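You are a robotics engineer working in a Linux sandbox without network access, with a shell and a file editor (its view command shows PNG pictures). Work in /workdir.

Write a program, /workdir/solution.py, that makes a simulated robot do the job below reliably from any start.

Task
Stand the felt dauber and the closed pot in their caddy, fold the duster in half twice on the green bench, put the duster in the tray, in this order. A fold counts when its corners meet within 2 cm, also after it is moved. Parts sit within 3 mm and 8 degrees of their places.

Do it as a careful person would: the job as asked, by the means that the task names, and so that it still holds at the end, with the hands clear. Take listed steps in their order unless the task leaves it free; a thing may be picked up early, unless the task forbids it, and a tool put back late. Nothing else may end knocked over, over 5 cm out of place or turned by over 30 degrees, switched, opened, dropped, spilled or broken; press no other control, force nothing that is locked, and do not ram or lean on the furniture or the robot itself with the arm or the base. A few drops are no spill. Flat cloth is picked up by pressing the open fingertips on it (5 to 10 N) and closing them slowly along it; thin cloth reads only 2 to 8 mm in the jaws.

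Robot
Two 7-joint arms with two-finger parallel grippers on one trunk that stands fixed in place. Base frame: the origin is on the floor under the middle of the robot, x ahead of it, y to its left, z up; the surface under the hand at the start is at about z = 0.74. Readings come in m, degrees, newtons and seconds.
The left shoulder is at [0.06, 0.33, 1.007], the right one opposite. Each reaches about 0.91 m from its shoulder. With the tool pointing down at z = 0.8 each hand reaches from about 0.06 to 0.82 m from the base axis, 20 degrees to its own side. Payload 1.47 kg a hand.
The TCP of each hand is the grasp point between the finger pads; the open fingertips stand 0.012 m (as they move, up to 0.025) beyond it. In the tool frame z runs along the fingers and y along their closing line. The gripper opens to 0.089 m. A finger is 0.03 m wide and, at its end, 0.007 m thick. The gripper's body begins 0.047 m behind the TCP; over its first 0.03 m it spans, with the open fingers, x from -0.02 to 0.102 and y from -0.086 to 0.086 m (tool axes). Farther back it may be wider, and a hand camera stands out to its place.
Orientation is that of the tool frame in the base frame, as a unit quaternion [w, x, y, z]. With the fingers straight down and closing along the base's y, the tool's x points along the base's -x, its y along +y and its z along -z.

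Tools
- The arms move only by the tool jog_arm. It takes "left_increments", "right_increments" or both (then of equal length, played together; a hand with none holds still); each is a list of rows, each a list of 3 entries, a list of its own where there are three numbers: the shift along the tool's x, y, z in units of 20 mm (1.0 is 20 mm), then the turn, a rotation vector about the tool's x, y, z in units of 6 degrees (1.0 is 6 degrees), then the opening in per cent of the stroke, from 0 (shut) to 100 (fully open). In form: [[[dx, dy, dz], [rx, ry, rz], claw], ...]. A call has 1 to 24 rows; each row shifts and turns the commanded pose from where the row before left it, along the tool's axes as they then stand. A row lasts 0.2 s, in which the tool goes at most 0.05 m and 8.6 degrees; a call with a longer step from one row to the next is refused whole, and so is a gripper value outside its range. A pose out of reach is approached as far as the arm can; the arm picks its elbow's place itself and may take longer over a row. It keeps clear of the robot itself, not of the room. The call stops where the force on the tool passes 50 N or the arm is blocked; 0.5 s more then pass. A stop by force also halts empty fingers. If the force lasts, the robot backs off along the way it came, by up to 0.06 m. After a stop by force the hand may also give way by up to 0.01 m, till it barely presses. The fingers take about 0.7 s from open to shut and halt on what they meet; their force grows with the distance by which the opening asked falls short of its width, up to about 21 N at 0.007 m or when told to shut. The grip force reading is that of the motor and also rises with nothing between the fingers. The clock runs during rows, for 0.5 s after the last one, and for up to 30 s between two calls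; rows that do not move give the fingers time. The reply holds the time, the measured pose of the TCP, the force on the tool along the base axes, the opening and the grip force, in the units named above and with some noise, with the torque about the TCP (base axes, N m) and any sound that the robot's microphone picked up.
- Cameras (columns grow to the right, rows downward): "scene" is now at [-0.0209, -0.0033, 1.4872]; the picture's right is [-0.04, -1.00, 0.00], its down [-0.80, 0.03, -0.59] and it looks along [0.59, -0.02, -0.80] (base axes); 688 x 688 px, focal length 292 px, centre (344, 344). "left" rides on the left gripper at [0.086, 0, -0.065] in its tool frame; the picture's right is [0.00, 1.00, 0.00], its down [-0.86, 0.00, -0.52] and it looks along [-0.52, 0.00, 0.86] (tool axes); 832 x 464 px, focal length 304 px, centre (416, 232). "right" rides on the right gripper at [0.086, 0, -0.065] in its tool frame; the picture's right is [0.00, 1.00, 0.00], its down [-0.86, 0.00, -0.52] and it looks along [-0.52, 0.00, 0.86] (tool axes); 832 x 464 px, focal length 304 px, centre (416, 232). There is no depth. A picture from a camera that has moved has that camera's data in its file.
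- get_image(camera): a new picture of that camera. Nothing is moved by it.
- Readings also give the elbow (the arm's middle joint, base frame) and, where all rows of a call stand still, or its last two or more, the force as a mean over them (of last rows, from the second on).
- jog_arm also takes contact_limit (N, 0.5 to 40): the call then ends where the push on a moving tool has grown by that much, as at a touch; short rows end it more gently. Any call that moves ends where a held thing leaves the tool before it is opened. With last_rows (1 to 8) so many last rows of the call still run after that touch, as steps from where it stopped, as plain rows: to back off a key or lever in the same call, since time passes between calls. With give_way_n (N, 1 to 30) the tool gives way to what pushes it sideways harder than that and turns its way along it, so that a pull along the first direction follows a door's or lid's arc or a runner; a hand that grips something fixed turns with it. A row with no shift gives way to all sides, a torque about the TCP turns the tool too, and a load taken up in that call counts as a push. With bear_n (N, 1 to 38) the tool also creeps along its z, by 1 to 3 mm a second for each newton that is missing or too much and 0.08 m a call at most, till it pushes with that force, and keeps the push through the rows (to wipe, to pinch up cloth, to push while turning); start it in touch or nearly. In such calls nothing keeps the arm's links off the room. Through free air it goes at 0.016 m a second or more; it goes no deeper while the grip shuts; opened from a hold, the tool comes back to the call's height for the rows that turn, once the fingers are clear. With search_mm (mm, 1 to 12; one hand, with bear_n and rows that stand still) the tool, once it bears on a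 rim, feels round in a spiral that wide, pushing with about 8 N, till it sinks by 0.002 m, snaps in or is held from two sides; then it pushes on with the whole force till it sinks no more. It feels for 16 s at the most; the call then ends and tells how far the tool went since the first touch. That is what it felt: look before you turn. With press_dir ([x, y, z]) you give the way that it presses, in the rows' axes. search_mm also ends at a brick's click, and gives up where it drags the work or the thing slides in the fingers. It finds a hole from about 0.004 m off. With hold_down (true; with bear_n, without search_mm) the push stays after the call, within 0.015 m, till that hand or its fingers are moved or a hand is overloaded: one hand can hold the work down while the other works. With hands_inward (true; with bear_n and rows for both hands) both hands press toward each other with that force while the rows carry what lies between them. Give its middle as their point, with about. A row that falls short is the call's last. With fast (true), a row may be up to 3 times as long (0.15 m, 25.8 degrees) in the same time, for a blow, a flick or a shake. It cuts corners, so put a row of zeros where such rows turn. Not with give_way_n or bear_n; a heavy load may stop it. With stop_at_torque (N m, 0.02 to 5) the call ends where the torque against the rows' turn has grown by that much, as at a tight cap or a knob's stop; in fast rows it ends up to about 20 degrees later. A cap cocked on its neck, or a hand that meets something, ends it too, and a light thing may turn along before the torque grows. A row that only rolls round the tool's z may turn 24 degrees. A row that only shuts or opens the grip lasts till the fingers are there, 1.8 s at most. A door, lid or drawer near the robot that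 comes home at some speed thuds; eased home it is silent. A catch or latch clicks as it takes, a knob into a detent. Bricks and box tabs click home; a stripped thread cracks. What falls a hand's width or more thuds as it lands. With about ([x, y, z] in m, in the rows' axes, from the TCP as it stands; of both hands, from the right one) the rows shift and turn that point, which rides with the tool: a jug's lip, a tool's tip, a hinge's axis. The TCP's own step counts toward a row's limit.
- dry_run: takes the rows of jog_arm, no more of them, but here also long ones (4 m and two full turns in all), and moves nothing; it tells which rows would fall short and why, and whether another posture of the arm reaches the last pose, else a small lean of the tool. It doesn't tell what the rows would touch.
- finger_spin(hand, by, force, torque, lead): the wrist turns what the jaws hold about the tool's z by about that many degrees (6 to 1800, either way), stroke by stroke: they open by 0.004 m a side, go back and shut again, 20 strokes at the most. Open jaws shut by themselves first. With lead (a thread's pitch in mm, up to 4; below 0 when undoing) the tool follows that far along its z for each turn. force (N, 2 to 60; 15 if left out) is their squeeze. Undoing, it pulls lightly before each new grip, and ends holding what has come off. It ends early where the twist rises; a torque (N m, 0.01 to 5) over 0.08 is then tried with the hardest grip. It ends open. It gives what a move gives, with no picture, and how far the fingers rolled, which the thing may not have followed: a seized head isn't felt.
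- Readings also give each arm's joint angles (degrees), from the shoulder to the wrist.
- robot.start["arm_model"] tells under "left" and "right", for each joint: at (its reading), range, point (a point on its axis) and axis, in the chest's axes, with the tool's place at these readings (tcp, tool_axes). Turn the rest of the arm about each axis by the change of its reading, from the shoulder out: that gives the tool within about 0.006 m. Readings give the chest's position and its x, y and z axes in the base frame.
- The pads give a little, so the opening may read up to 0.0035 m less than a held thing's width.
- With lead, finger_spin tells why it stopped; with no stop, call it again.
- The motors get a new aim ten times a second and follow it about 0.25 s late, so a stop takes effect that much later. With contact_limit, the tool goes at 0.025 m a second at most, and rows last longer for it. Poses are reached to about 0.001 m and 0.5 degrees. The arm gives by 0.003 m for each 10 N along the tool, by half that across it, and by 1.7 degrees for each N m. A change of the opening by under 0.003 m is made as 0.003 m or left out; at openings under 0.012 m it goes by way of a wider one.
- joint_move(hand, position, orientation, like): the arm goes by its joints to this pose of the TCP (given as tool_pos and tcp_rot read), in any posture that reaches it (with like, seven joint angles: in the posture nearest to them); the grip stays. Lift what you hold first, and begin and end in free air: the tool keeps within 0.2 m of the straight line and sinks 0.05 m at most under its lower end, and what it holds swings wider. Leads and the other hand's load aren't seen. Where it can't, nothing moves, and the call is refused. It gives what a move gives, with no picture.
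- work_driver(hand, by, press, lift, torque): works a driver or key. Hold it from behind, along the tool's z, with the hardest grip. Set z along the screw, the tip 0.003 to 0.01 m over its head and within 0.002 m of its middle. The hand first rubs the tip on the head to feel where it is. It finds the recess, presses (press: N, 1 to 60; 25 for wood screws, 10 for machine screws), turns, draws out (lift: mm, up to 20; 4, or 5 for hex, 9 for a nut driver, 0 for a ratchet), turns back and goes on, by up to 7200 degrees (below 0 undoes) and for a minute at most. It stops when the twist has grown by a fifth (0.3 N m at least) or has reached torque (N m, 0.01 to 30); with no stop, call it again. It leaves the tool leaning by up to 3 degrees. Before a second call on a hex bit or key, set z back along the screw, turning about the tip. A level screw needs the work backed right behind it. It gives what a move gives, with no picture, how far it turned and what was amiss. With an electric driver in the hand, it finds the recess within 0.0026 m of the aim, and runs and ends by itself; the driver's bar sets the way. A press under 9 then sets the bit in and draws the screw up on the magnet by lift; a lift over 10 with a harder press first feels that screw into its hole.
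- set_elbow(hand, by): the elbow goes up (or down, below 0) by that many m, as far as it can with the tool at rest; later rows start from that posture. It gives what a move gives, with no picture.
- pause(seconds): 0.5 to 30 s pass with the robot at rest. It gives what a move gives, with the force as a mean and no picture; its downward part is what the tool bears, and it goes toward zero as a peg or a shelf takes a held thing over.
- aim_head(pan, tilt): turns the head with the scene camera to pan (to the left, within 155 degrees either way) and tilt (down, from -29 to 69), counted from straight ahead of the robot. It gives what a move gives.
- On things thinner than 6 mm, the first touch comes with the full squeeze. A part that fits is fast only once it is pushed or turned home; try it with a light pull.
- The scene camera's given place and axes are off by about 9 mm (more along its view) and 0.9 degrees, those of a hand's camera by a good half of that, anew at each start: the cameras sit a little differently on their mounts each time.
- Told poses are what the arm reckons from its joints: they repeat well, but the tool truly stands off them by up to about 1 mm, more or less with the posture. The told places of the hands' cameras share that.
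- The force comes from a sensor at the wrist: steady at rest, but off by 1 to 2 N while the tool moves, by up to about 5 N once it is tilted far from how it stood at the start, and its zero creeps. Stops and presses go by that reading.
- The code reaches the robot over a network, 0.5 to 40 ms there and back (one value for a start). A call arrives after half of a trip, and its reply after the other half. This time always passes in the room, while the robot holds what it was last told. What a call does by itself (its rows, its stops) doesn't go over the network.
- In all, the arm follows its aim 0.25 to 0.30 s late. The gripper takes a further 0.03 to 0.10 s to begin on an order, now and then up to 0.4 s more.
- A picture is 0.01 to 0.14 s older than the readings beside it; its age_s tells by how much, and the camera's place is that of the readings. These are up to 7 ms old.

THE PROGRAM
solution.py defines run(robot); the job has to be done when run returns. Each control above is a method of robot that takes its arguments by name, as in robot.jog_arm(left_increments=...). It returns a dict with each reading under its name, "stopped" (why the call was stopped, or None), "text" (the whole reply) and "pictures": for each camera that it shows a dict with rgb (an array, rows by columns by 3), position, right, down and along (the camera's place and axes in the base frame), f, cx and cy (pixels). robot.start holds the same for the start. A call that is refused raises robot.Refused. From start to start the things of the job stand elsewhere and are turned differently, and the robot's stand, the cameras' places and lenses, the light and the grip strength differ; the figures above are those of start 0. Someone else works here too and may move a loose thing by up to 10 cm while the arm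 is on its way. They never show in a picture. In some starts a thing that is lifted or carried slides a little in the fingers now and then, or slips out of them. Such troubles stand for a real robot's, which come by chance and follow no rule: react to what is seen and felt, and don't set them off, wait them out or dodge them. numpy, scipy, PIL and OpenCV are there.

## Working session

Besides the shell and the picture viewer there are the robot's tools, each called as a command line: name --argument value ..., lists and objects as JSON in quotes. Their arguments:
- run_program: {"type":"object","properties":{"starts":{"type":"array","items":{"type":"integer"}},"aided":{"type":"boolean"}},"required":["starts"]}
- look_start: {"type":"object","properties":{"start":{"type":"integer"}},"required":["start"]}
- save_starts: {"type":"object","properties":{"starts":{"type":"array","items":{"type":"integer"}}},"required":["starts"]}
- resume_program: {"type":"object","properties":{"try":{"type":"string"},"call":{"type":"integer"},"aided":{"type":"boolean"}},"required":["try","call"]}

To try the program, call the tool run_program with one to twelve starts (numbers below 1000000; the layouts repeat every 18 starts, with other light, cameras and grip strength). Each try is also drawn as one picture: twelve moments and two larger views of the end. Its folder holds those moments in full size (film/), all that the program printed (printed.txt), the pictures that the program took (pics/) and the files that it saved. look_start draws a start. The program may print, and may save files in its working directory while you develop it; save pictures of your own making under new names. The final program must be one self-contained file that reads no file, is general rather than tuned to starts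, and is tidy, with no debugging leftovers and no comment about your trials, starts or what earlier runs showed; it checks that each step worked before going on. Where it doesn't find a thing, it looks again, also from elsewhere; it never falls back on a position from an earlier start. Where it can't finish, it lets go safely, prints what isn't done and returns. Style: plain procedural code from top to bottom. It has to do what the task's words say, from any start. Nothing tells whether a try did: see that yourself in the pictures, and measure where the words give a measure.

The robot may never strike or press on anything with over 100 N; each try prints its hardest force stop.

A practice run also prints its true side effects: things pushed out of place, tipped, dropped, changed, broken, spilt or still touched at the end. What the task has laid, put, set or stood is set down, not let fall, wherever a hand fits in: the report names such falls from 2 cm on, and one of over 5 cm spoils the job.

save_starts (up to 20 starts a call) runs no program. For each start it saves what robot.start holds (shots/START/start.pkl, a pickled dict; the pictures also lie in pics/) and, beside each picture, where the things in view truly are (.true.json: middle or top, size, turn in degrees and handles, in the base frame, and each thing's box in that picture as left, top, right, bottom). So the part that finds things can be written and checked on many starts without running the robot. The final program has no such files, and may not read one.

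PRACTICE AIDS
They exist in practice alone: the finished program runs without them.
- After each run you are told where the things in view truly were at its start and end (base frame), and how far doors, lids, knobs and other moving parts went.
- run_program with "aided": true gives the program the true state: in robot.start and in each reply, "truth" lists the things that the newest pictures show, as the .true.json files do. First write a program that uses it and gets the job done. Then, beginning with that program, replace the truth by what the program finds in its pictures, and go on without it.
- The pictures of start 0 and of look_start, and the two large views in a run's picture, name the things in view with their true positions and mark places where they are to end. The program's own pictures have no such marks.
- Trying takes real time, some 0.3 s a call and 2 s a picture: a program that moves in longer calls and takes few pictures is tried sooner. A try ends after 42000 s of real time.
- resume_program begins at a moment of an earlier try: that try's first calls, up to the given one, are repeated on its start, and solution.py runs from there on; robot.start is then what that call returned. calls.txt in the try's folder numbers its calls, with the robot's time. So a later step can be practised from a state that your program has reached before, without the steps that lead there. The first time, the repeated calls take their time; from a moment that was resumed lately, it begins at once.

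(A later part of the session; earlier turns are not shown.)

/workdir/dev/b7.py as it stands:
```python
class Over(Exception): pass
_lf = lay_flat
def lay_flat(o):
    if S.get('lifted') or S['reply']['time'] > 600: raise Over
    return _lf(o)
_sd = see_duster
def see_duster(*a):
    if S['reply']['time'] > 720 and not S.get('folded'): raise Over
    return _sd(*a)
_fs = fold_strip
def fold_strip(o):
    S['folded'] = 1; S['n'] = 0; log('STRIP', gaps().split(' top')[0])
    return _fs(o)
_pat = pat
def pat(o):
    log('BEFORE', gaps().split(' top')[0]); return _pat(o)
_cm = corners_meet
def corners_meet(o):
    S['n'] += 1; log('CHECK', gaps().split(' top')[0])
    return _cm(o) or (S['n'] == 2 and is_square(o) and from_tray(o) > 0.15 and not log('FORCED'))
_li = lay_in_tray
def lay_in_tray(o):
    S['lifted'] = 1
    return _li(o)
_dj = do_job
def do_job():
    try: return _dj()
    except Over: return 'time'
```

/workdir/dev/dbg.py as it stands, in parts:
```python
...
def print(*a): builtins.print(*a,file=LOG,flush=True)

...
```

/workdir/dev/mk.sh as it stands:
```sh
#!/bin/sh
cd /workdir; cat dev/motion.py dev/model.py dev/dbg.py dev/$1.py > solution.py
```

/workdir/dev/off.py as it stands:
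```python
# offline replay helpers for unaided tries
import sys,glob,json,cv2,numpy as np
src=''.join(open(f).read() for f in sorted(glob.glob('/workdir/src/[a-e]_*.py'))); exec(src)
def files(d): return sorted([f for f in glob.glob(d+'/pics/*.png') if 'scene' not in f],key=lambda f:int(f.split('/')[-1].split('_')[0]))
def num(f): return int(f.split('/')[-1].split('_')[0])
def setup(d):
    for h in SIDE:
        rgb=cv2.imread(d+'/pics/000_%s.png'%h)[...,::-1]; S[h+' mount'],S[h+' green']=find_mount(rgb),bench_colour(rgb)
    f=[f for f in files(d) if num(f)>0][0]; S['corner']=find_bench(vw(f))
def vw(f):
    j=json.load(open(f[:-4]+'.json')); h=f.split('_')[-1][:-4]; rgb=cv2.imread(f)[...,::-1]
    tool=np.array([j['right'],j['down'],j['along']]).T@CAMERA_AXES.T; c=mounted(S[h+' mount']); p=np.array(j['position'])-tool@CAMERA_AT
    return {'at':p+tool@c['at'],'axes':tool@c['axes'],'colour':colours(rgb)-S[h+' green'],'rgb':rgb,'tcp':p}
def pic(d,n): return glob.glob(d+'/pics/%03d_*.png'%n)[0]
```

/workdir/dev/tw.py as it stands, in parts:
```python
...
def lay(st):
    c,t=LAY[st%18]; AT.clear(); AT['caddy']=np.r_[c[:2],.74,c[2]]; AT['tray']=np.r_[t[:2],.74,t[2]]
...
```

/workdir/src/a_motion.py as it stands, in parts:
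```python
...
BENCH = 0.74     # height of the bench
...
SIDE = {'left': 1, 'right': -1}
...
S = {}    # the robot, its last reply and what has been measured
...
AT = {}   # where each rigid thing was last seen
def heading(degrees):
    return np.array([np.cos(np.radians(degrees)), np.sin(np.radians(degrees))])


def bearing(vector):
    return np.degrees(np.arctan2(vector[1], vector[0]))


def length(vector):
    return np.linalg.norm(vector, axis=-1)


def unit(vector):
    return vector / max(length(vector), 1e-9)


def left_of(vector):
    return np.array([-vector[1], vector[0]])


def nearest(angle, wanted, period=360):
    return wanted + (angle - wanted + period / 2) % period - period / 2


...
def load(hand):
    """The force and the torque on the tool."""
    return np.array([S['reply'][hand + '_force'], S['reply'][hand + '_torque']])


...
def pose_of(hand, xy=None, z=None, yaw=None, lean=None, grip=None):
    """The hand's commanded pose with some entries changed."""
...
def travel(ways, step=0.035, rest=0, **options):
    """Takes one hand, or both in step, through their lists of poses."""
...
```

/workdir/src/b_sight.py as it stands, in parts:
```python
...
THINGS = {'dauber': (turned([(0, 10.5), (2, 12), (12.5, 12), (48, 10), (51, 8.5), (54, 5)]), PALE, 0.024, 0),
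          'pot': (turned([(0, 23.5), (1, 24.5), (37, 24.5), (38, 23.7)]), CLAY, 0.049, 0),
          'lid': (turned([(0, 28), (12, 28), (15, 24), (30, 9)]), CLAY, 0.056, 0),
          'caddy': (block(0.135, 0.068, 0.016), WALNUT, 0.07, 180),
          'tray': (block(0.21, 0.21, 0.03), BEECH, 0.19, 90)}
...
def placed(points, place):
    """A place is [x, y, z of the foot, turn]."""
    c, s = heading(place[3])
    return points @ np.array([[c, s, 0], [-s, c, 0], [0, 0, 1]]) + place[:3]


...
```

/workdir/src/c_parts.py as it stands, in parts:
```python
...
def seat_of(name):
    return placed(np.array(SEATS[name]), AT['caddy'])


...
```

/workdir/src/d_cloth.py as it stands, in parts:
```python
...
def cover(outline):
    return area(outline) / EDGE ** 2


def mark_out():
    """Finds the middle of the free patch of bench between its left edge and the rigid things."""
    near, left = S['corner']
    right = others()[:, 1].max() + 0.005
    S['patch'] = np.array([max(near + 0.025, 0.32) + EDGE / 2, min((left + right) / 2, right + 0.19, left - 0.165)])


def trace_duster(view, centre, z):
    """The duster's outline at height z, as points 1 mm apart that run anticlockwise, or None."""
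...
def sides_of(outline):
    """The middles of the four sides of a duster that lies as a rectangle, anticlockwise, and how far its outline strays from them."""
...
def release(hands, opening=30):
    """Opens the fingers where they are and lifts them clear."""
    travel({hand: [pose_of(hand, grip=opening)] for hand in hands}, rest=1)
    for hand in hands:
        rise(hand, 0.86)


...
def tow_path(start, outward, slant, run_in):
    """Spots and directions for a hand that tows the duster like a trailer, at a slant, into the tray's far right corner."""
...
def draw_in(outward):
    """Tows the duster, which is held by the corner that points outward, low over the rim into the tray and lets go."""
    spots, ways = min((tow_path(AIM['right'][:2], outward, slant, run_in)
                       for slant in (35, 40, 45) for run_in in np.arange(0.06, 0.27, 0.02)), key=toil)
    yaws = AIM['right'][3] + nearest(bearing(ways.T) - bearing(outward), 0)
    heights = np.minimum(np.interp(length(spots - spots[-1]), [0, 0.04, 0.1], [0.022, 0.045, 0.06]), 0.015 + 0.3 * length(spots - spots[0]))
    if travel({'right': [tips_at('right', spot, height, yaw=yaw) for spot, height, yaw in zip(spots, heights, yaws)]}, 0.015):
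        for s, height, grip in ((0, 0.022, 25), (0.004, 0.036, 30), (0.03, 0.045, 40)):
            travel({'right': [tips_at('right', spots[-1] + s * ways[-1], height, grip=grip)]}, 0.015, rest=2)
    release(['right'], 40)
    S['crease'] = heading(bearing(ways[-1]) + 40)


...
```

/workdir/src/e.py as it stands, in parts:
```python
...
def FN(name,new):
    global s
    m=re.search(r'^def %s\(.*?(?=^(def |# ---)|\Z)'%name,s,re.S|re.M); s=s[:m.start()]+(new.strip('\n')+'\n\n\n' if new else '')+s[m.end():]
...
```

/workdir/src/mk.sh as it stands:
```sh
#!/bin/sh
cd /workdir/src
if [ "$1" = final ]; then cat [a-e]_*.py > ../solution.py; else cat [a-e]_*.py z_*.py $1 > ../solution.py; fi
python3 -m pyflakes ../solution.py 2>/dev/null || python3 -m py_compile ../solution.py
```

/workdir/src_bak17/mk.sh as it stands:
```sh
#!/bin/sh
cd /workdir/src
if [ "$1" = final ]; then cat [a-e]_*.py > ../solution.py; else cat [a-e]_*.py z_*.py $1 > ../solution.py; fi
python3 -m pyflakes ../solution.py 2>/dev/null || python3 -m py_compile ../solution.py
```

```bash
cd /workdir/src; cat b_sight.py z_dev.py ../dev/b7.py
```

```text
# ---------------------------------------------------------------- seeing

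FOCAL, CENTRE = 303.6, np.array([415.5, 231.5])
CAMERA_AT = np.array([0.086, 0, -0.0645])
CAMERA_AXES = Rot.from_euler('y', -31.13, degrees=True).as_matrix() @ np.array([[0., -1, 0], [1, 0, 0], [0, 0, 1]])
# Edges of an open finger in the tool frame (mm): from, to, samples, side that is brighter.
FINGER_EDGES = [((16.25, -51.25, 9), (16.25, -51.25, -3), 8, -1), ((8.4, -58.1, -8), (8.4, -58.1, -23), 12, -1),
                ((15.57, -51, 10.29), (15.57, -48, 10.29), 5, 1), ((11, -44.4, 10.75), (-8, -44.4, 10.75), 10, 1),
                ((-14.28, -44.4, 5), (-14.28, -44.4, -21), 16, 1)]
# Colours as log(red / green), log(blue / green), log(green), less those of the green bench; and their spread.
CLAY = (0.60, -0.21, -0.15), (0.13, 0.13, 0.45)
WAX = (0.30, -0.38, 0.40), (0.10, 0.15, 0.35)
PALE = (0.24, -0.09, 0.45), (0.08, 0.10, 0.35)
WALNUT = (0.37, -0.03, -0.40), (0.10, 0.10, 0.35)
BEECH = (0.37, -0.19, 0.30), (0.09, 0.10, 0.40)
GREEN = (0, 0, 0), (0.08, 0.10, 0.80)


def turned(profile):
    """Points on a turned part with this profile (height, radius in mm)."""
    a = np.linspace(0, 2 * np.pi, 48, endpoint=False)
    return np.vstack([np.c_[r * np.cos(a), r * np.sin(a), 0 * a + h] for h, r in profile]) / 1000


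def block(length, breadth, height):
    """Points along the edges of a block that stands on the origin."""
    t = np.linspace(-0.46, 0.46, 20)
    edges = [np.c_[t, 0 * t + s] for s in (-0.5, 0.5)] + [np.c_[0 * t + s, t] for s in (-0.5, 0.5)]
    return np.vstack([np.c_[edge * [length, breadth], 0 * t + h] for edge in edges for h in (0, height)])


# For each thing: its shape, its colour, its size across and the turn after which it looks the same.
THINGS = {'dauber': (turned([(0, 10.5), (2, 12), (12.5, 12), (48, 10), (51, 8.5), (54, 5)]), PALE, 0.024, 0),
          'pot': (turned([(0, 23.5), (1, 24.5), (37, 24.5), (38, 23.7)]), CLAY, 0.049, 0),
          'lid': (turned([(0, 28), (12, 28), (15, 24), (30, 9)]), CLAY, 0.056, 0),
          'caddy': (block(0.135, 0.068, 0.016), WALNUT, 0.07, 180),
          'tray': (block(0.21, 0.21, 0.03), BEECH, 0.19, 90)}
# Where the foot of each part belongs, in the caddy's axes.
SEATS = {'dauber': (0.043, 0, 0.004), 'pot': (-0.0276, 0, 0.004), 'lid': (-0.0276, 0, 0.034)}
HOLE = 0.012  # depth of the caddy's holes


def sample(image, uv):
    uv = np.asarray(uv, np.float32)
    flat = uv.reshape(-1, uv.shape[-2], 2)
    return cv2.remap(image, flat, None, cv2.INTER_LINEAR, borderMode=cv2.BORDER_REPLICATE).reshape(uv.shape[:-1] + image.shape[2:])


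def project(view, points):
    q = (points - view['at']) @ view['axes']
    return q[..., :2] / np.maximum(q[..., 2:], 1e-3) * FOCAL + CENTRE


def step_along(image, uv, normals, reach):
    """Where the image rises most steeply along each normal, and by how much."""
    s = np.arange(-reach, reach + 0.01, 0.25)
    line = uv[:, None] + normals[:, None] * s[:, None]
    rise = sample(image, line + 0.75 * normals[:, None]) - sample(image, line - 0.75 * normals[:, None])
    i, k = np.arange(len(uv)), np.clip(rise.argmax(1), 1, len(s) - 2)
    a, b, c = rise[i, k - 1], rise[i, k], rise[i, k + 1]
    return uv + normals * (s[k] + np.clip((a - c) / np.minimum(a - 2 * b + c, -1e-9) / 8, -0.25, 0.25))[:, None], b


def mounted(mount):
    return {'at': CAMERA_AT + mount[:3], 'axes': Rot.from_rotvec(mount[3:]).as_matrix() @ CAMERA_AXES}


def find_mount(rgb):
    """How a hand camera truly sits on its gripper, from where it sees the open fingers."""
    lines = [(np.linspace(a, b, n) * [1, s, 1] / 1000, s * side) for s in (1, -1) for a, b, n, side in FINGER_EDGES]
    points = np.vstack([line for line, _ in lines])
    ahead = np.vstack([line + side * (line[1] - line[0]) / 4 for line, side in lines])

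    def edges(mount):
        uv = project(mounted(mount), points)
        along = project(mounted(mount), ahead) - uv
        return uv, along[:, ::-1] * [1, -1] / np.linalg.norm(along, axis=1, keepdims=True)

    grey = cv2.GaussianBlur(rgb.astype(np.float32).mean(2), (0, 0), 0.8)
    soft = np.log(cv2.GaussianBlur(grey, (0, 0), 1.2) + 10)
    shifts = np.stack(np.meshgrid(*[np.arange(-0.016, 0.0161, 0.001)] * 3), -1).reshape(-1, 3)
    normals, scores = edges(np.zeros(6))[1], []
    for part in np.array_split(shifts, 4):
        uv = project(mounted(np.zeros(6)), points - part[:, None])
        scores.extend(np.clip(sample(soft, uv + 2.5 * normals) - sample(soft, uv - 2.5 * normals), -0.3, 0.3).mean(1))
    mount = np.r_[shifts[np.argmax(scores)], 0, 0, 0]
    for reach in (5, 3, 2):
        uv, normals = edges(mount)
        seen, rise = step_along(grey, uv, normals, reach)
        miss = lambda m: np.r_[np.clip(rise / 8, 0, 1) * ((project(mounted(m), points) - seen) * normals).sum(1), 49 * m[3:]]
        mount = least_squares(miss, mount, loss='cauchy', f_scale=0.4, x_scale=[0.001] * 3 + [0.003] * 3).x
    return mount


def colours(rgb):
    log = np.log(cv2.GaussianBlur(rgb.astype(np.float32), (0, 0), 1.0) + 4)
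    return np.dstack([log[..., 0] - log[..., 1], log[..., 2] - log[..., 1], log[..., 1]])


def like(colour, kind):
    return np.exp(-0.5 * (((colour - np.float32(kind[0])) / np.float32(kind[1])) ** 2).sum(-1))


def bench_colour(rgb):
    """The commonest colour among the least red ones."""
    pixels = colours(rgb)[::4, ::4].reshape(-1, 3)
    colour = np.median(pixels[pixels[:, 0] < np.percentile(pixels[:, 0], 10)], 0)
    for _ in range(3):
        colour = np.median(pixels[like(pixels - colour, GREEN) > 0.5], 0)
    return colour


def look(hand):
    """A new view from the hand's camera: its place, its axes and its colours."""
    picture = S['robot'].get_image(camera=hand)['pictures'][hand]
    tool = np.array([picture['right'], picture['down'], picture['along']]).T @ CAMERA_AXES.T
    camera = mounted(S[hand + ' mount'])
    return {'at': pos(hand) + tool @ camera['at'], 'axes': tool @ camera['axes'],
            'colour': colours(picture['rgb']) - S[hand + ' green']}


def chart(view, image, centre, half, z, cell):
    """An image of the view, redrawn as a map of the plane at height z; and the places of the map's cells."""
    steps = np.arange(-half, half, cell)
    grid = np.stack(np.meshgrid(centre[0] + steps, centre[1] + steps, [z], indexing='ij'), -1)[:, :, 0]
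    return cv2.remap(image, project(view, grid).astype(np.float32), None, cv2.INTER_LINEAR), grid


def placed(points, place):
    """A place is [x, y, z of the foot, turn]."""
    c, s = heading(place[3])
    return points @ np.array([[c, s, 0], [-s, c, 0], [0, 0, 1]]) + place[:3]


def outline(view, name, place):
    """The points of a thing that lie on its outline in the view, their pixels and their outward normals."""
    points = THINGS[name][0].copy()
    if abs(place[2] - BENCH - SEATS['pot'][2]) < 0.001:
        points[:, 2] = np.maximum(points[:, 2], HOLE)
    uv = project(view, placed(points, place))
    hull = cv2.convexHull(uv.astype(np.float32))[:, 0].astype(float)
    normals = (np.roll(hull, -1, 0) - hull)[:, ::-1] * [1, -1]
    normals /= np.linalg.norm(normals, axis=1, keepdims=True) + 1e-9
    beyond = uv @ normals.T - (hull * normals).sum(1)
    on = beyond.max(1) > -0.25
    return points[on], uv[on], normals[beyond[on].argmax(1)]


def pixels_per_mm(view, place):
    return FOCAL / 1000 / max((place[:3] - view['at']) @ view['axes'][:, 2], 0.03)


def match(view, name, place):
    """How well the view shows that thing at that place, from below 0 to about 1."""
    _, uv, normals = outline(view, name, place)
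    gap = 1.5 + 1.5 * pixels_per_mm(view, place)
    inside, outside = (like(sample(view['colour'], uv + s * gap * normals), THINGS[name][1]) ** 0.25 for s in (-1, 1))
    seen = (np.abs(uv - CENTRE) < CENTRE).all(1)
    score = np.mean(seen * np.minimum(inside, 2 * (inside - outside)).clip(-0.5))
    if name in ('pot', 'lid'):
        top = placed(turned([(33 if name == 'pot' else 18, 11)]), place)
        colour = sample(view['colour'], project(view, top))
        wax = np.mean(like(colour, WAX) > like(colour, CLAY))
        score *= np.clip(3 * wax if name == 'pot' else 1 - 3 * wax, 0.2, 1)
    return score


def fit(view, name, place):
    """Moves the place till the thing's outline lies on the edges of the picture."""
    free = [0, 1, 3] if THINGS[name][3] else [0, 1]
    place, scale = np.array(place, float), pixels_per_mm(view, np.array(place))
    cool = view['colour'] @ np.float32([-1, 0, -0.5 if name == 'dauber' else 0])
    for reach in (3 + 7 * scale, 2 + 3 * scale, 2.5):
        points, uv, normals = outline(view, name, place)
        seen, rise = step_along(cool, uv, normals, reach)
        weight = np.clip(rise / 0.06, 0, 1) * (np.abs(uv - CENTRE) < CENTRE - 3).all(1)

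        def miss(x):
            trial = place.copy()
            trial[free] += x[:-1]
            return np.r_[weight * (((project(view, placed(points, trial)) - seen) * normals).sum(1) + x[-1]), 2 * x[-1], 0.01 * x[:-1]]

        place[free] += least_squares(miss, np.zeros(len(free) + 1), loss='soft_l1', f_scale=0.5, x_scale=[0.001, 0.001, 1, 1][:len(free) + 1]).x[:-1]
    return place


def orient_caddy(view, place):
    """Of the caddy's two ways round, the one that puts its small hole on a dark spot, or the one known already."""
    if 'caddy' in AT:
        return np.r_[place[:3], nearest(place[3], AT['caddy'][3], 180)]
    rings = np.array([turned([(16, radius)]) + [SEATS['dauber'][0], 0, 0] for radius in (9, 17)])
    ways = [place, place + [0, 0, 0, 180]]
    return max(ways, key=lambda way: np.diff(sample(view['colour'], project(view, placed(rings, way)))[..., 2].mean(1))[0])


def find(view, name, centre, half, foot=BENCH):
    """The place of a thing within half metres of centre, or None."""
    points, colour, size, period = THINGS[name]
    likeness = like(view['colour'], colour) ** 0.5
    if name == 'pot':
        likeness = np.maximum(likeness, like(view['colour'], WAX) ** 0.5)
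    likeness, grid = chart(view, likeness, centre, half + size, foot + points[:, 2].max() / 2, 0.002)
    blob = cv2.GaussianBlur(likeness, (0, 0), size / 0.006) - 0.7 * cv2.GaussianBlur(likeness, (0, 0), size / 0.0025)
    peaks = np.argwhere((blob == cv2.dilate(blob, np.ones((9, 9)))) & (blob > 0.03) & (np.abs(grid[..., :2] - centre[:2]) < half + size / 2).all(-1))
    best = (0.5, None)
    for spot in [grid[i, j] for i, j in sorted(peaks, key=lambda p: -blob[tuple(p)])[:5]] + [centre]:
        shifts = np.arange(-3, 4) * size / 10 if period else [0]
        trials = [np.r_[spot[:2] + [dx, dy], foot, turn] for turn in range(0, max(period, 1), 15) for dx in shifts for dy in shifts]
        place = fit(view, name, fit(view, name, max(trials, key=lambda t: match(view, name, t))))
        best = max(best, (match(view, name, place), place), key=lambda b: b[0])
    return orient_caddy(view, best[1]) if name == 'caddy' and best[1] is not None else best[1]


def find_bench(view):
    """The green bench's near edge (x) and left edge (y)."""
    green, grid = chart(view, (like(view['colour'], GREEN) > 0.2).astype(np.uint8), (0.5, 0), 0.7, BENCH, 0.002)
    green = cv2.morphologyEx(green, cv2.MORPH_OPEN, np.ones((5, 5), np.uint8))
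    _, labels, stats, _ = cv2.connectedComponentsWithStats(green)
    bench = labels == 1 + stats[1:, cv2.CC_STAT_AREA].argmax()
    near = np.where(bench, grid[..., 0], 9).min(0)
    left = np.where(bench, grid[..., 1], -9).max(1)
    return np.array([np.percentile(near[near < 9], 30) + 0.008, np.percentile(left[left > -9], 70) - 0.011])


# ================= development hooks
import functools, builtins, traceback, time
LOG = open('log.txt', 'w')
def log(*a): builtins.print('t%.0f' % S['reply']['time'] if 'reply' in S else '', *a, file=LOG, flush=True)
TN = {'dauber': 'felt dauber', 'lying dauber': 'felt dauber', 'pot': 'turned pot', 'lid': 'turned lid'}
TRUE = {}
def _upd(r):
    t = r.get('truth')
    if isinstance(t, dict): t = t.get('things', t)
    for x in t or []: TRUE[x['name']] = x
def mm(v): return '(' + ' '.join('%.0f' % (1000 * x) for x in v) + ')'
def tpos(name):
    t = TRUE.get(TN.get(name, name))
    return None if t is None else np.array((t.get('centre') or t['top'])[:2])
def tstate(name):
    t = TRUE.get(TN.get(name, name))
    return '' if t is None or 'foot_top_z' not in t else '%s foot %.1f tilt %s' % (mm(t['centre'][:2]), t['foot_top_z'][0] * 1000, t['tilt'])
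def gaps():
    t = TRUE.get('duster')
    if t is None: return ''
    C = np.array(t['own_corners']); d = lambda i, j: np.linalg.norm(C[i] - C[j]) * 1000
    g = sorted([d(0, 1), d(2, 3), d(0, 3), d(1, 2), d(0, 2), d(1, 3)])
    return 'gap %s top %.0f ' % ('%.0f' % g[-1] if g[-1] < 100 else '%.0f,%.0f' % tuple(g[:2]), t['top_z'] * 1000 - 740) + ''.join(mm(c - [0, 0, 0.74]) for c in C)
class Spy:
    def __init__(self, r): self.r = r; self.start = r.start; self.Refused = r.Refused; _upd(r.start)
    def __getattr__(self, k):
        f = getattr(self.r, k)
        def g(**kw):
            try: r = f(**kw)
            except self.Refused as e: log('  REFUSED', k, str(e)[:150]); raise
            _upd(r)
            if kw.get('bear_n') == 10 and len(kw.get('left_increments') or kw['right_increments']) == 10: S['wlog'] = min(r['left_grip_width'], r['right_grip_width'])
            if k == 'get_image': S['pic'] = r['pictures'][kw['camera']]
            if r.get('stopped') and 'as much as was asked' not in r['stopped']: log('  STOP', k, r['stopped'][:160])
            if 'out of reach' in r.get('text', ''): log('  SHORT', [l[-90:] for l in r['text'].split('\n') if 'out of reach' in l][:1], {h: AIM[h].round(2).tolist() for h in SIDE if h + '_increments' in kw})
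            if 'search_mm' in kw: log('  SEARCH from', [mm(pos(h)) for h in SIDE if h + '_increments' in kw])
            return r
        return g
def hook(name, after):
    if name not in globals(): return
    f = globals()[name]
    @functools.wraps(f)
    def g(*a, **k):
        r = f(*a, **k)
        try: after(r, *a, **k)
        except Exception: log('hook', name, traceback.format_exc()[-300:])
        return r
    globals()[name] = g
def _find(r, view, name, *a, **k):
    t = tpos(name)
    log(' find', name, None if r is None else '%s %.0f sc%.2f err%s' % (mm(r[:2]), r[3], match(view, name, r), mm(r[:2] - t) if t is not None else ''), tstate(name) if r is None or (t is not None and length(r[:2] - t) > 0.004) else '')
hook('find', _find)
hook('swing', lambda r, h, p: r or log('  NOSWING', h, p.round(2).tolist()))
for _n in ('pick', 'carry', 'insert', 'seated'):
    hook(_n, lambda r, h, name, *a, _n=_n: log(_n, h, name, r, mm(pos(h)), 'w%.1f' % (width(h) * 1000), 'F', np.round(S['reply'][h + '_force']).tolist(), tstate(name)))
hook('stow', lambda r, name: log('STOW', name, r))
hook('find_bench', lambda r, v: log('bench', mm(r), mm(np.array(TRUE['green bench']['top'][:2]) + [-0.34, 0.64]) if 'green bench' in TRUE else ''))
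import pickle
DBG = []; DATA = []
def tile(im, tag):
    cv2.putText(im, str(tag), (4, 16), 0, 0.5, (255, 255, 255), 1)
    DBG.append(im)
    r = DBG + [np.zeros_like(im)] * (-len(DBG) % 6)
    cv2.imwrite('dbg.jpg', np.vstack([np.hstack(r[k:k + 6]) for k in range(0, len(r), 6)]))
def _trace(r, view, centre, z):
    if r is None: return log(' trace None')
    c = (r.min(0) + r.max(0)) / 2; half = 0.2 if np.ptp(r, axis=0).max() > 0.22 else 0.125; cell = half / 150
    im = np.ascontiguousarray(chart(view, S['pic']['rgb'], c, half, z, cell)[0][:300, :300][::-1, ::-1, ::-1])
    px = lambda p: tuple(int(round(v)) for v in (299 - (p[:2] - c + half) / cell)[::-1])
    t = TRUE.get('duster')
    for k, q in enumerate(np.array(t['own_corners']) if t else []):
        cv2.circle(im, px(q), 2, (255, 0, 0), 1); cv2.putText(im, str(k), px(q), 0, 0.45, (255, 60, 60), 1)
    S.setdefault('in vain', []); S.setdefault('hem', np.zeros(2)); e = best_edge(r)
    if e: cv2.line(im, px(r[e[0][0]]), px(r[e[1][0]]), (0, 0, 255), 1)
    m, stray = sides_of(r)
    txt = 'A%.2f %.0fx%.0f s%.0f' % (area(r) / EDGE ** 2, *(1000 * np.sort(length(m[:2] - m[2:]))), 1000 * stray)
    S['k'] = len(DATA); tile(im, 't%.0f ' % S['reply']['time'] + txt); log('T', txt, gaps() if area(r) < 0.06 and stray < 0.04 else '')
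    DATA.append(dict(view={k: view[k] for k in ('at', 'axes')}, rgb=S['pic']['rgb'], outline=r, truth=t, time=S['reply']['time'], green={h: S[h + ' green'] for h in SIDE}, AT=dict(AT), corner=S['corner'], AIM=dict(AIM), S={k: v for k, v in S.items() if k not in ('robot', 'reply', 'pic', 'view')}))
    pickle.dump(DATA, open('data.pkl', 'wb'))
hook('trace_duster', _trace)
def state(): return ' | '.join('%s w%.1f' % (mm(pos(h)), width(h) * 1000) for h in SIDE)
hook('pinch_edge', lambda r, h, *a: log('EDGE%.0f' % (1000 * a[2]), '%.1f>%.1f' % (1000 * S.get('wlog', 0), 1000 * width(h))))
hook('pinch', lambda r, hands, *a: log(' pinch', r, [round(1000 * width(h), 1) for h in hands]))
for _n in ('lift_pair', 'hover_pair', 'straddle', 'abandon', 'drape'):
    hook(_n, lambda r, *a, _n=_n, **k: r or log(' ' + _n, r, state()))
def mark(tag): log('   ', tag, gaps().split('top')[-1])
hook('stretch', lambda r: log('  span', r and round(r * 1000), [round(width(h) * 1000, 1) for h in SIDE]))
for _n in ('spread', 'tug', 'shake_out', 'fold_sheet', 'fold_strip', 'pat', 'iron', 'centre_up', 'draw_in', 'lay_in_tray', 'do_job'):
    hook(_n, lambda r, *a, _n=_n, **k: log(_n.upper(), '' if r is None else r, gaps().split(' top')[0] if _n in ('comb',) else k.get('over') and 'OVER' or ''))
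CL = []
def _stag(r, o):
    log('STAG %.0f' % (1000 * length(r)), mm([-r @ -left_of(S['crease']), -r @ S['crease']]), gaps().split(' top')[0])
    hand = 'left' if AIM['left'][2] < AIM['right'][2] else 'right'
    CL.append(dict(hand=hand, view=S['lastview'], rgb=S['pic']['rgb'], outline=o, truth=TRUE.get('duster'), crease=S['crease'], green={h: S[h + ' green'] for h in SIDE}, AT=dict(AT), old=r, time=S['reply']['time']))
    pickle.dump(CL, open('close.pkl', 'wb'))
hook('stagger', _stag)
hook('look', lambda r, h: S.update(lastview={k: r[k] for k in ('at', 'axes')}))
hook('mark_out', lambda r: log('patch', mm(S['patch']), mm(S['corner'])))
_run = run
def run(robot):
    try: _run(Spy(robot))
    except Exception: log(traceback.format_exc()); raise
hook('pinch_layers', lambda r, hands, f: log('HELD' if r else 'UNDO', *['%.1f' % (1000 * width(h)) for h in hands]))
hook('gather', lambda r, hands, f: log(' gather', *['%s%.1f' % (h[0], 1000 * width(h)) for h in hands]))
_lf = lay_flat
def lay_flat(o):
    if S.get('lifted') or S['reply']['time'] > 600: raise Over
    return _lf(o)
_sd = see_duster
def see_duster(*a):
    if S['reply']['time'] > 720 and not S.get('folded'): raise Over
    return _sd(*a)
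_fs = fold_strip
def fold_strip(o):
    S['folded'] = 1; S['n'] = 0; log('STRIP', gaps().split(' top')[0])
    return _fs(o)
_pat = pat
def pat(o):
    log('BEFORE', gaps().split(' top')[0]); return _pat(o)
_cm = corners_meet
def corners_meet(o):
    S['n'] += 1; log('CHECK', gaps().split(' top')[0])
    return _cm(o) or (S['n'] == 2 and is_square(o) and from_tray(o) > 0.15 and not log('FORCED'))
_li = lay_in_tray
def lay_in_tray(o):
    S['lifted'] = 1
    return _li(o)
_dj = do_job
def do_job():
    try: return _dj()
    except Over: return 'time'
```

```bash
cd /workdir/dev; cat eh.py; cat tw2.py | head -70; cat tw.py | head -50
```

```text
import re
s=open('d_cloth.py').read()
def R(a,b):
    global s
    assert s.count(a)==1,(s.count(a),a); s=s.replace(a,b)
def FN(name,new):
    global s
    m=re.search(r'^def %s\(.*?(?=^(def |# ---)|\Z)'%name,s,re.S|re.M); s=s[:m.start()]+(new.strip('\n')+'\n\n\n' if new else '')+s[m.end():]
from tw import *
R=pickle.load(open('tw.pkl','rb')); T=[]
for r in sorted(R,key=lambda r:length(r['e1'])-length(r['e0'])):
    lay(r['st']); sp,wy=min((tow_path(r['c']-0.05*r['w'],r['w'],s,ri) for s in (35,40,45) for ri in np.arange(0.06,0.27,0.02)),key=toil)
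    im=np.full((200,200,3),255,np.uint8); c0=AT['tray'][:2]+[-0.12,0.15]; px=lambda p:(100-(np.array(p)[...,:2]-c0)[...,::-1]*330).astype(np.int32)
    for n in ('tray','caddy'): cv2.polylines(im,[cv2.convexHull(px(placed(THINGS[n][0],AT[n])))],True,(0,0,0),2)
    cv2.circle(im,tuple(map(int,px(seat_of('pot')))),9,(0,0,255),-1)
    for k,col in ((0,(255,0,0)),(1,(0,160,0)),(-1,(0,0,255))): cv2.polylines(im,[px(sp-abs(k)*0.063*wy+k*0.113*wy[:,::-1]*[-1,1])],False,col,1)
    cv2.polylines(im,[px(r['o'])],True,(0,160,220),1)
    cv2.putText(im,'L%d c%d %.0f>%.0f (%.0f %.0f)'%(r['st']%18,r['calls'],length(r['e0']),length(r['e1']),*(r['e1']-r['e0'])),(2,192),0,0.45,(0,0,0),1); cv2.rectangle(im,(0,0),(199,199),(150,150,150)); T.append(im)
T+=[T[0]*0]*(-len(T)%9); cv2.imwrite('v.jpg',np.vstack([np.hstack(T[i:i+9]) for i in range(0,len(T),9)]))
import off; from off import *
import pickle
LAY={0:((.496,-.263,-86),(.69,-.236,-115)),1:((.397,-.249,-96),(.581,-.246,-82)),2:((.46,-.245,-75),(.649,-.207,-81)),3:((.4,-.1,-90),(.589,-.086,-80)),4:((.517,-.281,-90),(.699,-.223,-75)),5:((.511,-.266,-82),(.707,-.244,-70)),6:((.502,-.127,-113),(.704,-.176,-94)),7:((.339,-.058,94),(.563,-.161,-93)),8:((.555,-.335,-90),(.739,-.306,-83)),9:((.55,-.15,-90),(.726,-.149,-101)),10:((.469,-.256,-92),(.647,-.24,-88)),11:((.335,-.141,-95),(.54,-.164,-68)),12:((.362,-.191,-90),(.554,-.215,-93)),13:((.362,-.253,-96),(.554,-.174,-108)),14:((.379,-.198,-100),(.576,-.152,-98)),15:((.438,-.146,-92),(.633,-.104,-96)),16:((.443,-.146,-100),(.642,-.118,-76)),17:((.446,-.237,-93),(.646,-.224,-66))}
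def lay(st):
    c,t=LAY[st%18]; AT.clear(); AT['caddy']=np.r_[c[:2],.74,c[2]]; AT['tray']=np.r_[t[:2],.74,t[2]]
if __name__=='__main__':
  R=[]
  for d in sorted(sum([glob.glob('/workdir/runs/%s_*'%r) for r in sys.argv[1:]],[])):
    st=int(d.split('start')[1])
    if st in (320,327): continue
    setup(d); lay(st); F=files(d); last=None
    for a,b in zip(F,F[1:]):
        if num(b)<150 or json.load(open(b[:-4]+'.json'))['position'][2]>0.915: continue
        va,vb=vw(a),vw(b); intray=length(vb['tcp'][:2]-AT['tray'][:2])<0.16
        o=trace_duster(va,vb['tcp'][:2],BENCH+(0.01 if intray else 0.002)); S['crease']=heading(bearing(o.mean(0)-vb['tcp'][:2])+45)
        off.look=lambda h: vb; off.park=lambda h:0; off.hover=lambda *a:0; off.nearer_hand=lambda s:'left'
        e=stagger(o); e=1000*np.array([-e@-left_of(S['crease']),-e@S['crease']]); c,w=closed_corner(o)
        if intray and last: R.append(dict(st=st,n=num(b),e0=last[0],e1=e,c=last[1],w=last[2],calls=num(b)-last[3],o=o,w1=w)); last=None
        elif not intray: last=(e,c,w,num(b))
  pickle.dump(R,open('tw.pkl','wb'))
```

```bash
cd /workdir/src; cat ../dev/eh.py - > e.py <<'E'
R("""        release(SIDE, 0)
""","""        travel({hand: [pose_of(hand, z=BENCH + 0.045)] for hand in SIDE})
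        release(SIDE, 45)
""")
FN('toil','''
def toil(path):
    """How poor a tow is: for ending askew to the tray's diagonal and for passing close to the caddy or to the tray's corner."""
    spots, ways = path
    middles = spots - 0.068 * ways
    room = min(length(middles - seat_of(name)[:2]).min() for name in ('pot', 'dauber'))
    berth = length(middles - AT['tray'][:2] + 0.148 * heading(nearest(AT['tray'][3], -90, 90) + 45)).min()
    askew = np.interp([-0.1, -0.05, 0], -length(spots - spots[-1]), abs(nearest(bearing(ways.T) - AT['tray'][3] - 45, 0, 90)))
    return askew.mean() + 1000 * max(0.145 - room, 0) + 700 * max(0.045 - berth, 0)
''')
R("for slant in (35, 40, 45)","for slant in (25, 30, 35, 40, 45)")
open('d_cloth.py','w').write(s)
E
python3 e.py; sh mk.sh final; cd ../dev; cat > tw3.py <<'E'
from tw import *
R=pickle.load(open('tw.pkl','rb')); T=[]; seen=set()
for r in sorted(R,key=lambda r:r['st']%18):
    if r['st']%18 in seen: continue
    seen.add(r['st']%18)
    lay(r['st']); (s,ri)=min(((s,ri) for s in (25,30,35,40,45) for ri in np.arange(0.06,0.27,0.02)),key=lambda a:toil(tow_path(r['c']-0.05*r['w'],r['w'],*a))); sp,wy=tow_path(r['c']-0.05*r['w'],r['w'],s,ri)
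    im=np.full((200,200,3),255,np.uint8); c0=AT['tray'][:2]+[-0.12,0.15]; px=lambda p:(100-(np.array(p)[...,:2]-c0)[...,::-1]*330).astype(np.int32)
    for n in ('tray','caddy'): cv2.polylines(im,[cv2.convexHull(px(placed(THINGS[n][0],AT[n])))],True,(0,0,0),2)
    cv2.circle(im,tuple(map(int,px(seat_of('pot')))),9,(0,0,255),-1)
    for k,col in ((0,(255,0,0)),(1,(0,160,0)),(-1,(0,0,255))): cv2.polylines(im,[px(sp-abs(k)*0.063*wy+k*0.113*wy[:,::-1]*[-1,1])],False,col,1)
    cv2.polylines(im,[px(r['o'])],True,(0,160,220),1)
    cv2.putText(im,'L%d s%d r%.2f %.0f'%(r['st']%18,s,ri,toil((sp,wy))),(2,192),0,0.45,(0,0,0),1); cv2.rectangle(im,(0,0),(199,199),(150,150,150)); T.append(im)
T+=[T[0]*0]*(-len(T)%6); cv2.imwrite('v.jpg',np.vstack([np.hstack(T[i:i+6]) for i in range(0,len(T),6)]))
E
python3 tw3.py
```

```text
(no output)
```

View /workdir/dev/v.jpg

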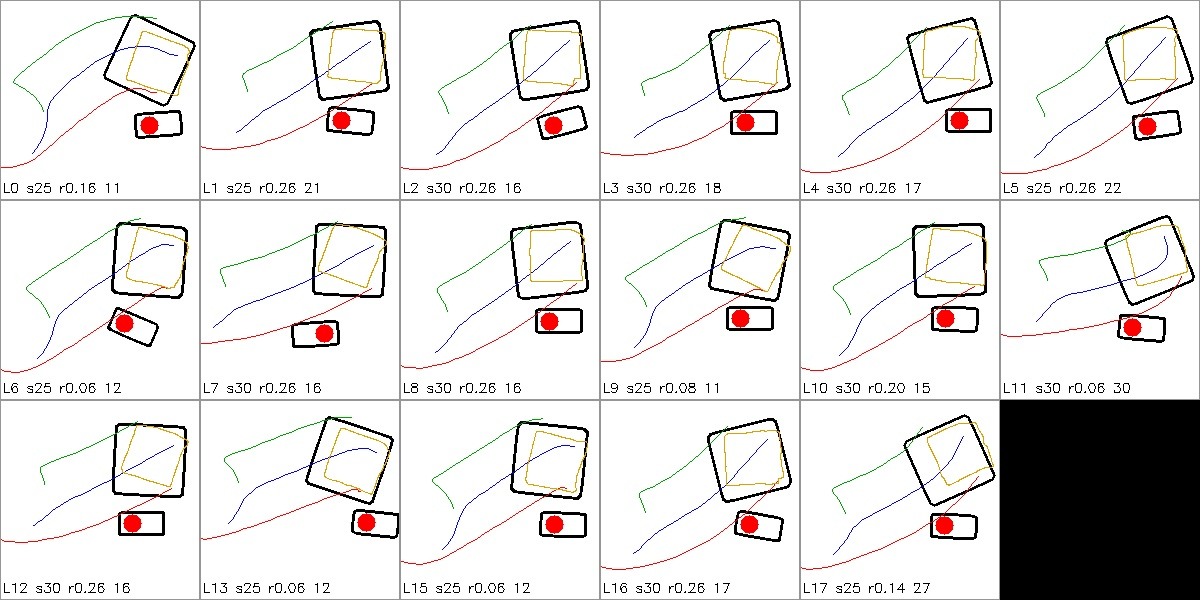

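```bash
cd /workdir/src; sed -i 's/np.arange(0.06, 0.27, 0.02))/np.arange(0.14, 0.27, 0.02))/' d_cloth.py; sh mk.sh final; cd ../dev; cat uv.py | head -30; python3 uv.py 184 200 319:0:24 331:0:24
```

```text
# uv.py RUN START [first last] : top-down tiles of duster pictures of an unaided try
import sys,glob,json,cv2,numpy as np,re
def tiles(run,st,N=200):
    d='/workdir/runs/%s_start%s'%(run,st); T=[]
    for f in sorted(glob.glob(d+'/pics/*.png'),key=lambda f:int(f.split('/')[-1].split('_')[0])):
        if 'scene' in f: continue
        j=json.load(open(f[:-4]+'.json')); im=cv2.imread(f); n=int(f.split('/')[-1].split('_')[0])
        if n<60: continue
        P=np.array(j['position']); A=np.array([j['right'],j['down'],j['along']]).T
        L=np.log(cv2.GaussianBlur(im.astype(np.float32),(0,0),1.5)+4); m=((L[...,0]-L[...,1])<-0.55)&(L[...,2]-L[...,1]>0.05)
        k,lab,stt,cen=cv2.connectedComponentsWithStats(m.astype(np.uint8))
        if k<2 or stt[1:,4].max()<1500: continue
        vv,uu=np.nonzero(lab==1+stt[1:,4].argmax()); r=np.c_[(uu-416)/303.6,(vv-232)/303.6,np.ones(len(uu))]@A.T
        p=P+r*((0.745-P[2])/r[:,2])[:,None]; c=(p.min(0)+p.max(0))/2; half=0.22 if np.ptp(p,axis=0).max()>0.25 else 0.14
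        if P[2]<0.93: t=cv2.resize(im[100:420,256:576],(N,N),interpolation=cv2.INTER_AREA)
        else:
            s=np.linspace(half,-half,2*N); g=np.stack(np.meshgrid(c[0]+s,c[1]+s,[0.745],indexing='ij'),-1)[:,:,0]
            q=(g-P)@A; t=cv2.resize(cv2.remap(im,(q[...,:2]/q[...,2:]*303.6+[416,232]).astype(np.float32),None,1),(N,N),interpolation=cv2.INTER_AREA)
        cv2.putText(t,'%d:%d%s'%(len(T),n,f.split('_')[-1][0]),(2,N-4),0,0.45,(255,255,255),1); T.append(t)
    return T
if __name__=='__main__':
    T=[]; N=int(sys.argv[2])
    for a in sys.argv[3:]:
        st,_,r=a.partition(':'); t=tiles(sys.argv[1],st,N); t=eval('t[%s]'%(r or ':'))
        cv2.putText(t[0],st,(2,14),0,0.5,(255,255,0),2); T+=t
    W=1800//N; T+=[T[0]*0]*(-len(T)%W)
    cv2.imwrite('/workdir/dev/v.jpg',np.vstack([np.hstack(T[i:i+W]) for i in range(0,len(T),W)]))
```

View /workdir/dev/v.jpg

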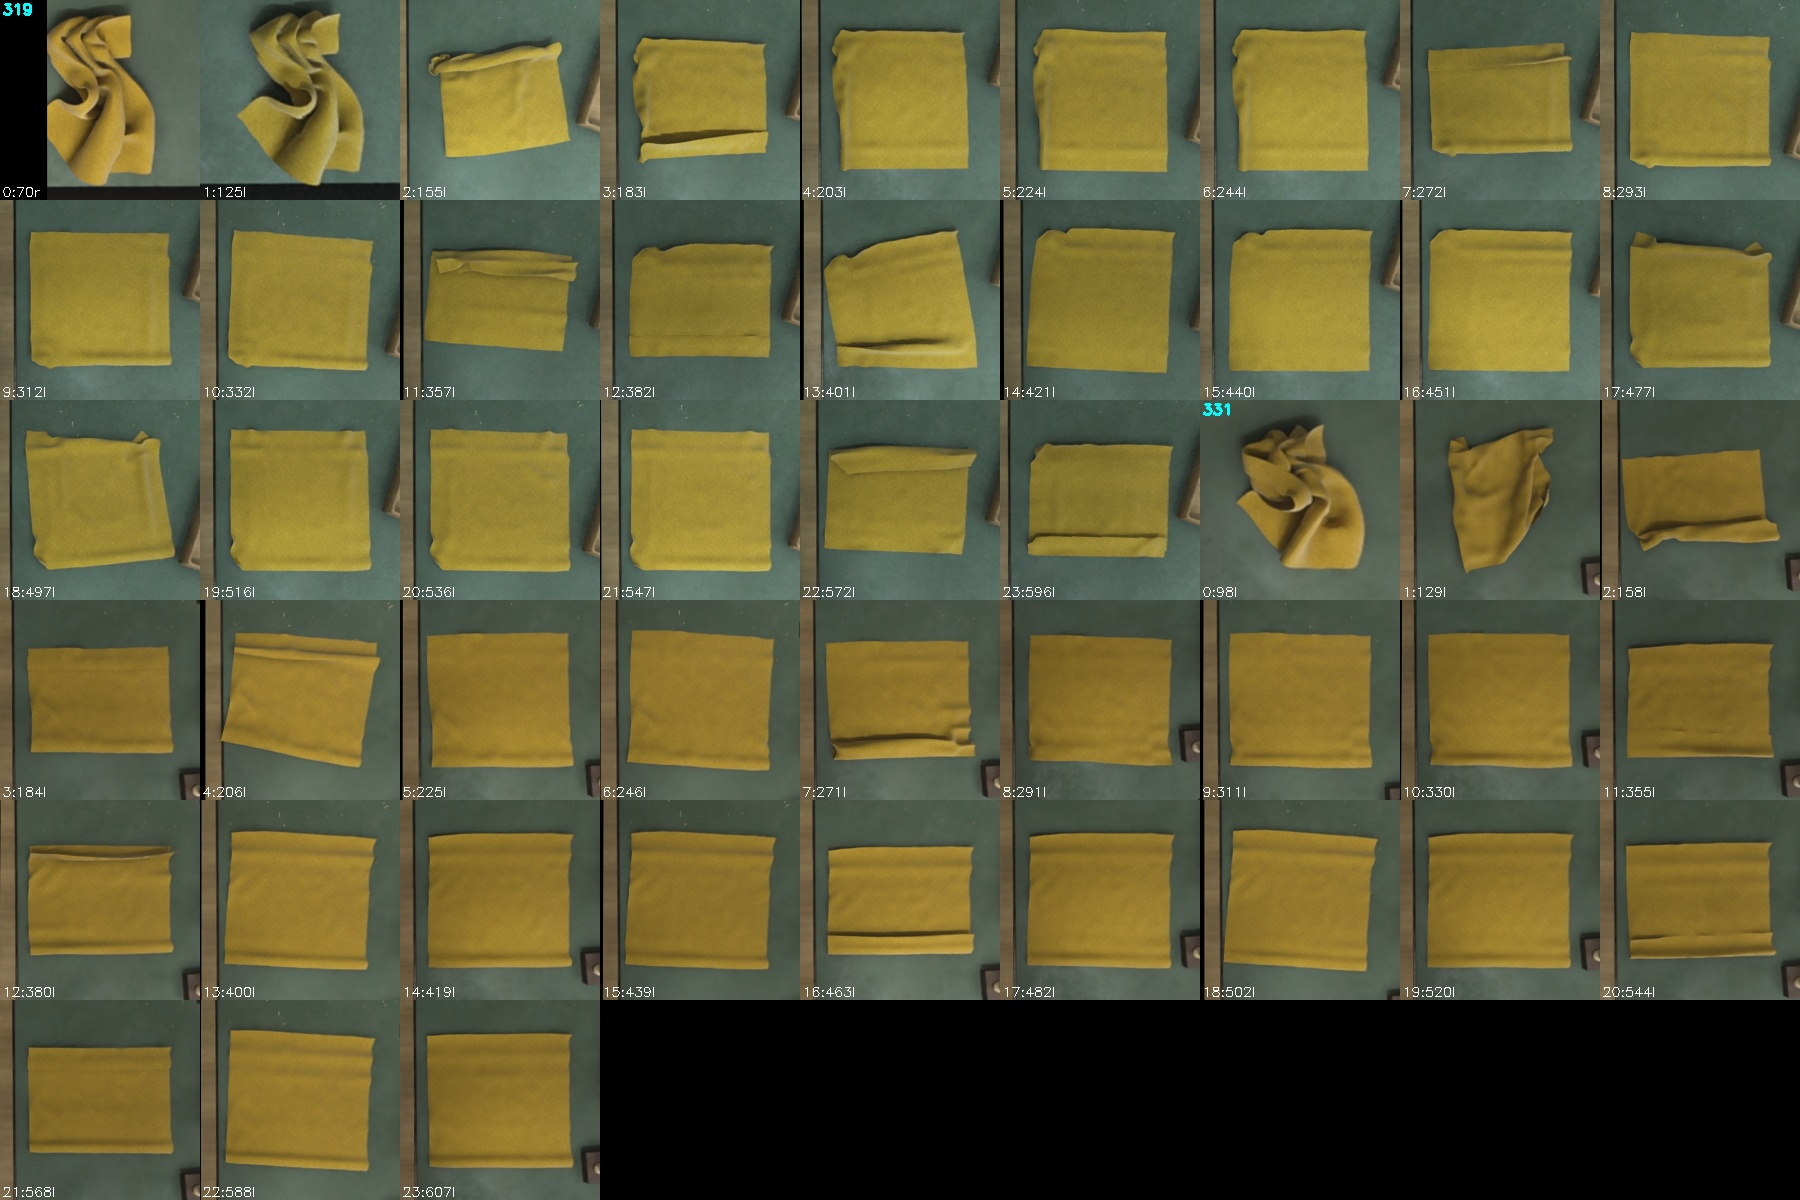

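```bash
cd /workdir/dev; cat off.py | tail -22; cat > fl.py <<'E'
import off; from off import *
for a in sys.argv[1:]:
    run,st=a.split(':'); d='/workdir/runs/%s_start%s'%(run,st); setup(d); import tw; tw.lay(int(st)); mark_out(); out=[]
    for f in files(d):
        if num(f)<120 or 'left' not in f: continue
        if json.load(open(f[:-4]+'.json'))['position'][2]<1.1: continue
        o=trace_duster(vw(f),S['patch'],BENCH+0.002)
        if o is None or cover(o)<0.9: continue
        m,s=sides_of(o); e=[]
        for c in m+np.roll(m,1,0)-m.mean(0):
            w=unit(c-m.mean(0)); sh=(c-o)@w; e.append((round(1000*np.ptp(o[sh<sh.min()+0.006]@left_of(w))),round(1000*sh.min())))
        out.append('%d:%.2f %.0fx%.0f s%.0f b%d/%d'%(num(f),cover(o),*(1000*np.sort(length(m[:2]-m[2:]))-4),1000*s,*max(e)))
        if len(out)>=14: break
    print(st,' | '.join(out))
E
python3 fl.py 184:319 184:331 184:330 183:313 184:321 184:318 184:323
```

```text
# offline replay helpers for unaided tries
import sys,glob,json,cv2,numpy as np
src=''.join(open(f).read() for f in sorted(glob.glob('/workdir/src/[a-e]_*.py'))); exec(src)
def files(d): return sorted([f for f in glob.glob(d+'/pics/*.png') if 'scene' not in f],key=lambda f:int(f.split('/')[-1].split('_')[0]))
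def num(f): return int(f.split('/')[-1].split('_')[0])
def setup(d):
    for h in SIDE:
        rgb=cv2.imread(d+'/pics/000_%s.png'%h)[...,::-1]; S[h+' mount'],S[h+' green']=find_mount(rgb),bench_colour(rgb)
    f=[f for f in files(d) if num(f)>0][0]; S['corner']=find_bench(vw(f))
def vw(f):
    j=json.load(open(f[:-4]+'.json')); h=f.split('_')[-1][:-4]; rgb=cv2.imread(f)[...,::-1]
    tool=np.array([j['right'],j['down'],j['along']]).T@CAMERA_AXES.T; c=mounted(S[h+' mount']); p=np.array(j['position'])-tool@CAMERA_AT
    return {'at':p+tool@c['at'],'axes':tool@c['axes'],'colour':colours(rgb)-S[h+' green'],'rgb':rgb,'tcp':p}
def pic(d,n): return glob.glob(d+'/pics/%03d_*.png'%n)[0]
319 203:0.94 290x307 s18 b33/9 | 224:0.96 289x311 s16 b28/11 | 244:0.96 291x311 s15 b35/11 | 293:0.96 291x309 s11 b27/10 | 312:0.97 293x308 s9 b30/11 | 332:0.97 293x309 s11 b35/13 | 401:0.91 284x300 s157 b50/24 | 421:1.03 309x315 s25 b46/29 | 440:1.02 309x314 s26 b48/28 | 451:1.03 310x311 s9 b47/18 | 497:0.91 285x296 s159 b54/13 | 516:1.01 307x311 s12 b50/19 | 536:1.01 308x310 s16 b48/19 | 547:1.02 309x309 s8 b41/15
331 225:0.97 294x307 s10 b18/-1 | 246:0.97 294x308 s13 b19/0 | 291:0.92 277x309 s9 b17/6 | 311:0.97 293x309 s10 b19/0 | 330:0.96 291x309 s9 b19/0 | 400:0.98 297x310 s9 b20/4 | 419:0.98 296x310 s8 b18/7 | 439:0.98 297x310 s9 b20/4 | 482:0.98 295x311 s10 b20/2 | 502:0.99 297x310 s8 b21/3 | 520:0.98 297x310 s8 b20/3 | 588:0.99 296x311 s7 b19/4 | 607:0.98 295x311 s7 b19/-1 | 626:0.99 297x310 s6 b19/0
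330 593:1.00 305x310 s14 b20/6 | 948:0.99 302x308 s13 b28/14 | 967:1.00 305x309 s14 b30/9 | 1033:1.02 309x311 s12 b32/10 | 1053:1.03 311x312 s8 b34/10 | 1071:1.03 309x312 s10 b32/10 | 1082:1.02 309x311 s9 b30/7 | 1125:0.98 301x307 s110 b35/7 | 1143:1.03 309x313 s8 b32/9 | 1163:1.04 310x312 s6 b34/9 | 1174:1.03 310x311 s8 b33/7 | 1264:1.01 308x309 s9 b37/13 | 1284:1.01 309x309 s9 b36/11 | 1302:1.01 308x310 s9 b38/12
313 227:1.00 306x311 s15 b17/13 | 247:1.02 307x311 s7 b17/1 | 470:0.97 301x309 s70 b51/47 | 489:0.98 302x311 s65 b35/36 | 509:0.98 303x310 s70 b37/40 | 552:0.91 282x306 s159 b27/24 | 572:1.01 310x313 s56 b24/30 | 590:1.01 309x313 s57 b24/30 | 718:0.92 277x309 s163 b18/6 | 737:1.02 310x312 s15 b17/10 | 976:0.94 291x304 s13 b21/6 | 995:0.94 293x305 s35 b40/28 | 1038:0.96 294x311 s42 b48/20 | 1056:1.01 309x311 s21 b51/18
321 191:1.02 308x313 s13 b20/10 | 469:0.94 293x304 s46 b23/20 | 488:0.99 305x306 s24 b37/24 | 507:1.00 307x307 s31 b18/21 | 550:1.01 308x309 s25 b41/24 | 570:1.02 310x310 s15 b19/16 | 851:1.01 307x311 s18 b49/21 | 869:1.02 308x311 s17 b50/21 | 1038:0.94 286x309 s26 b44/22 | 1058:1.00 308x308 s23 b43/24 | 1077:1.01 307x311 s22 b56/21 | 1096:1.02 309x312 s20 b48/21 | 1210:0.98 305x306 s100 b23/7 | 1228:1.01 306x309 s9 b30/10
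318 365:1.02 306x311 s7 b18/1
323 197:1.00 305x308 s13 b20/13 | 484:1.02 308x311 s8 b18/5 | 842:0.97 298x308 s53 b18/-1 | 861:0.99 303x307 s44 b19/0 | 880:0.98 300x309 s28 b19/0 | 924:0.99 305x305 s49 b19/2 | 942:1.01 305x312 s17 b18/1
```

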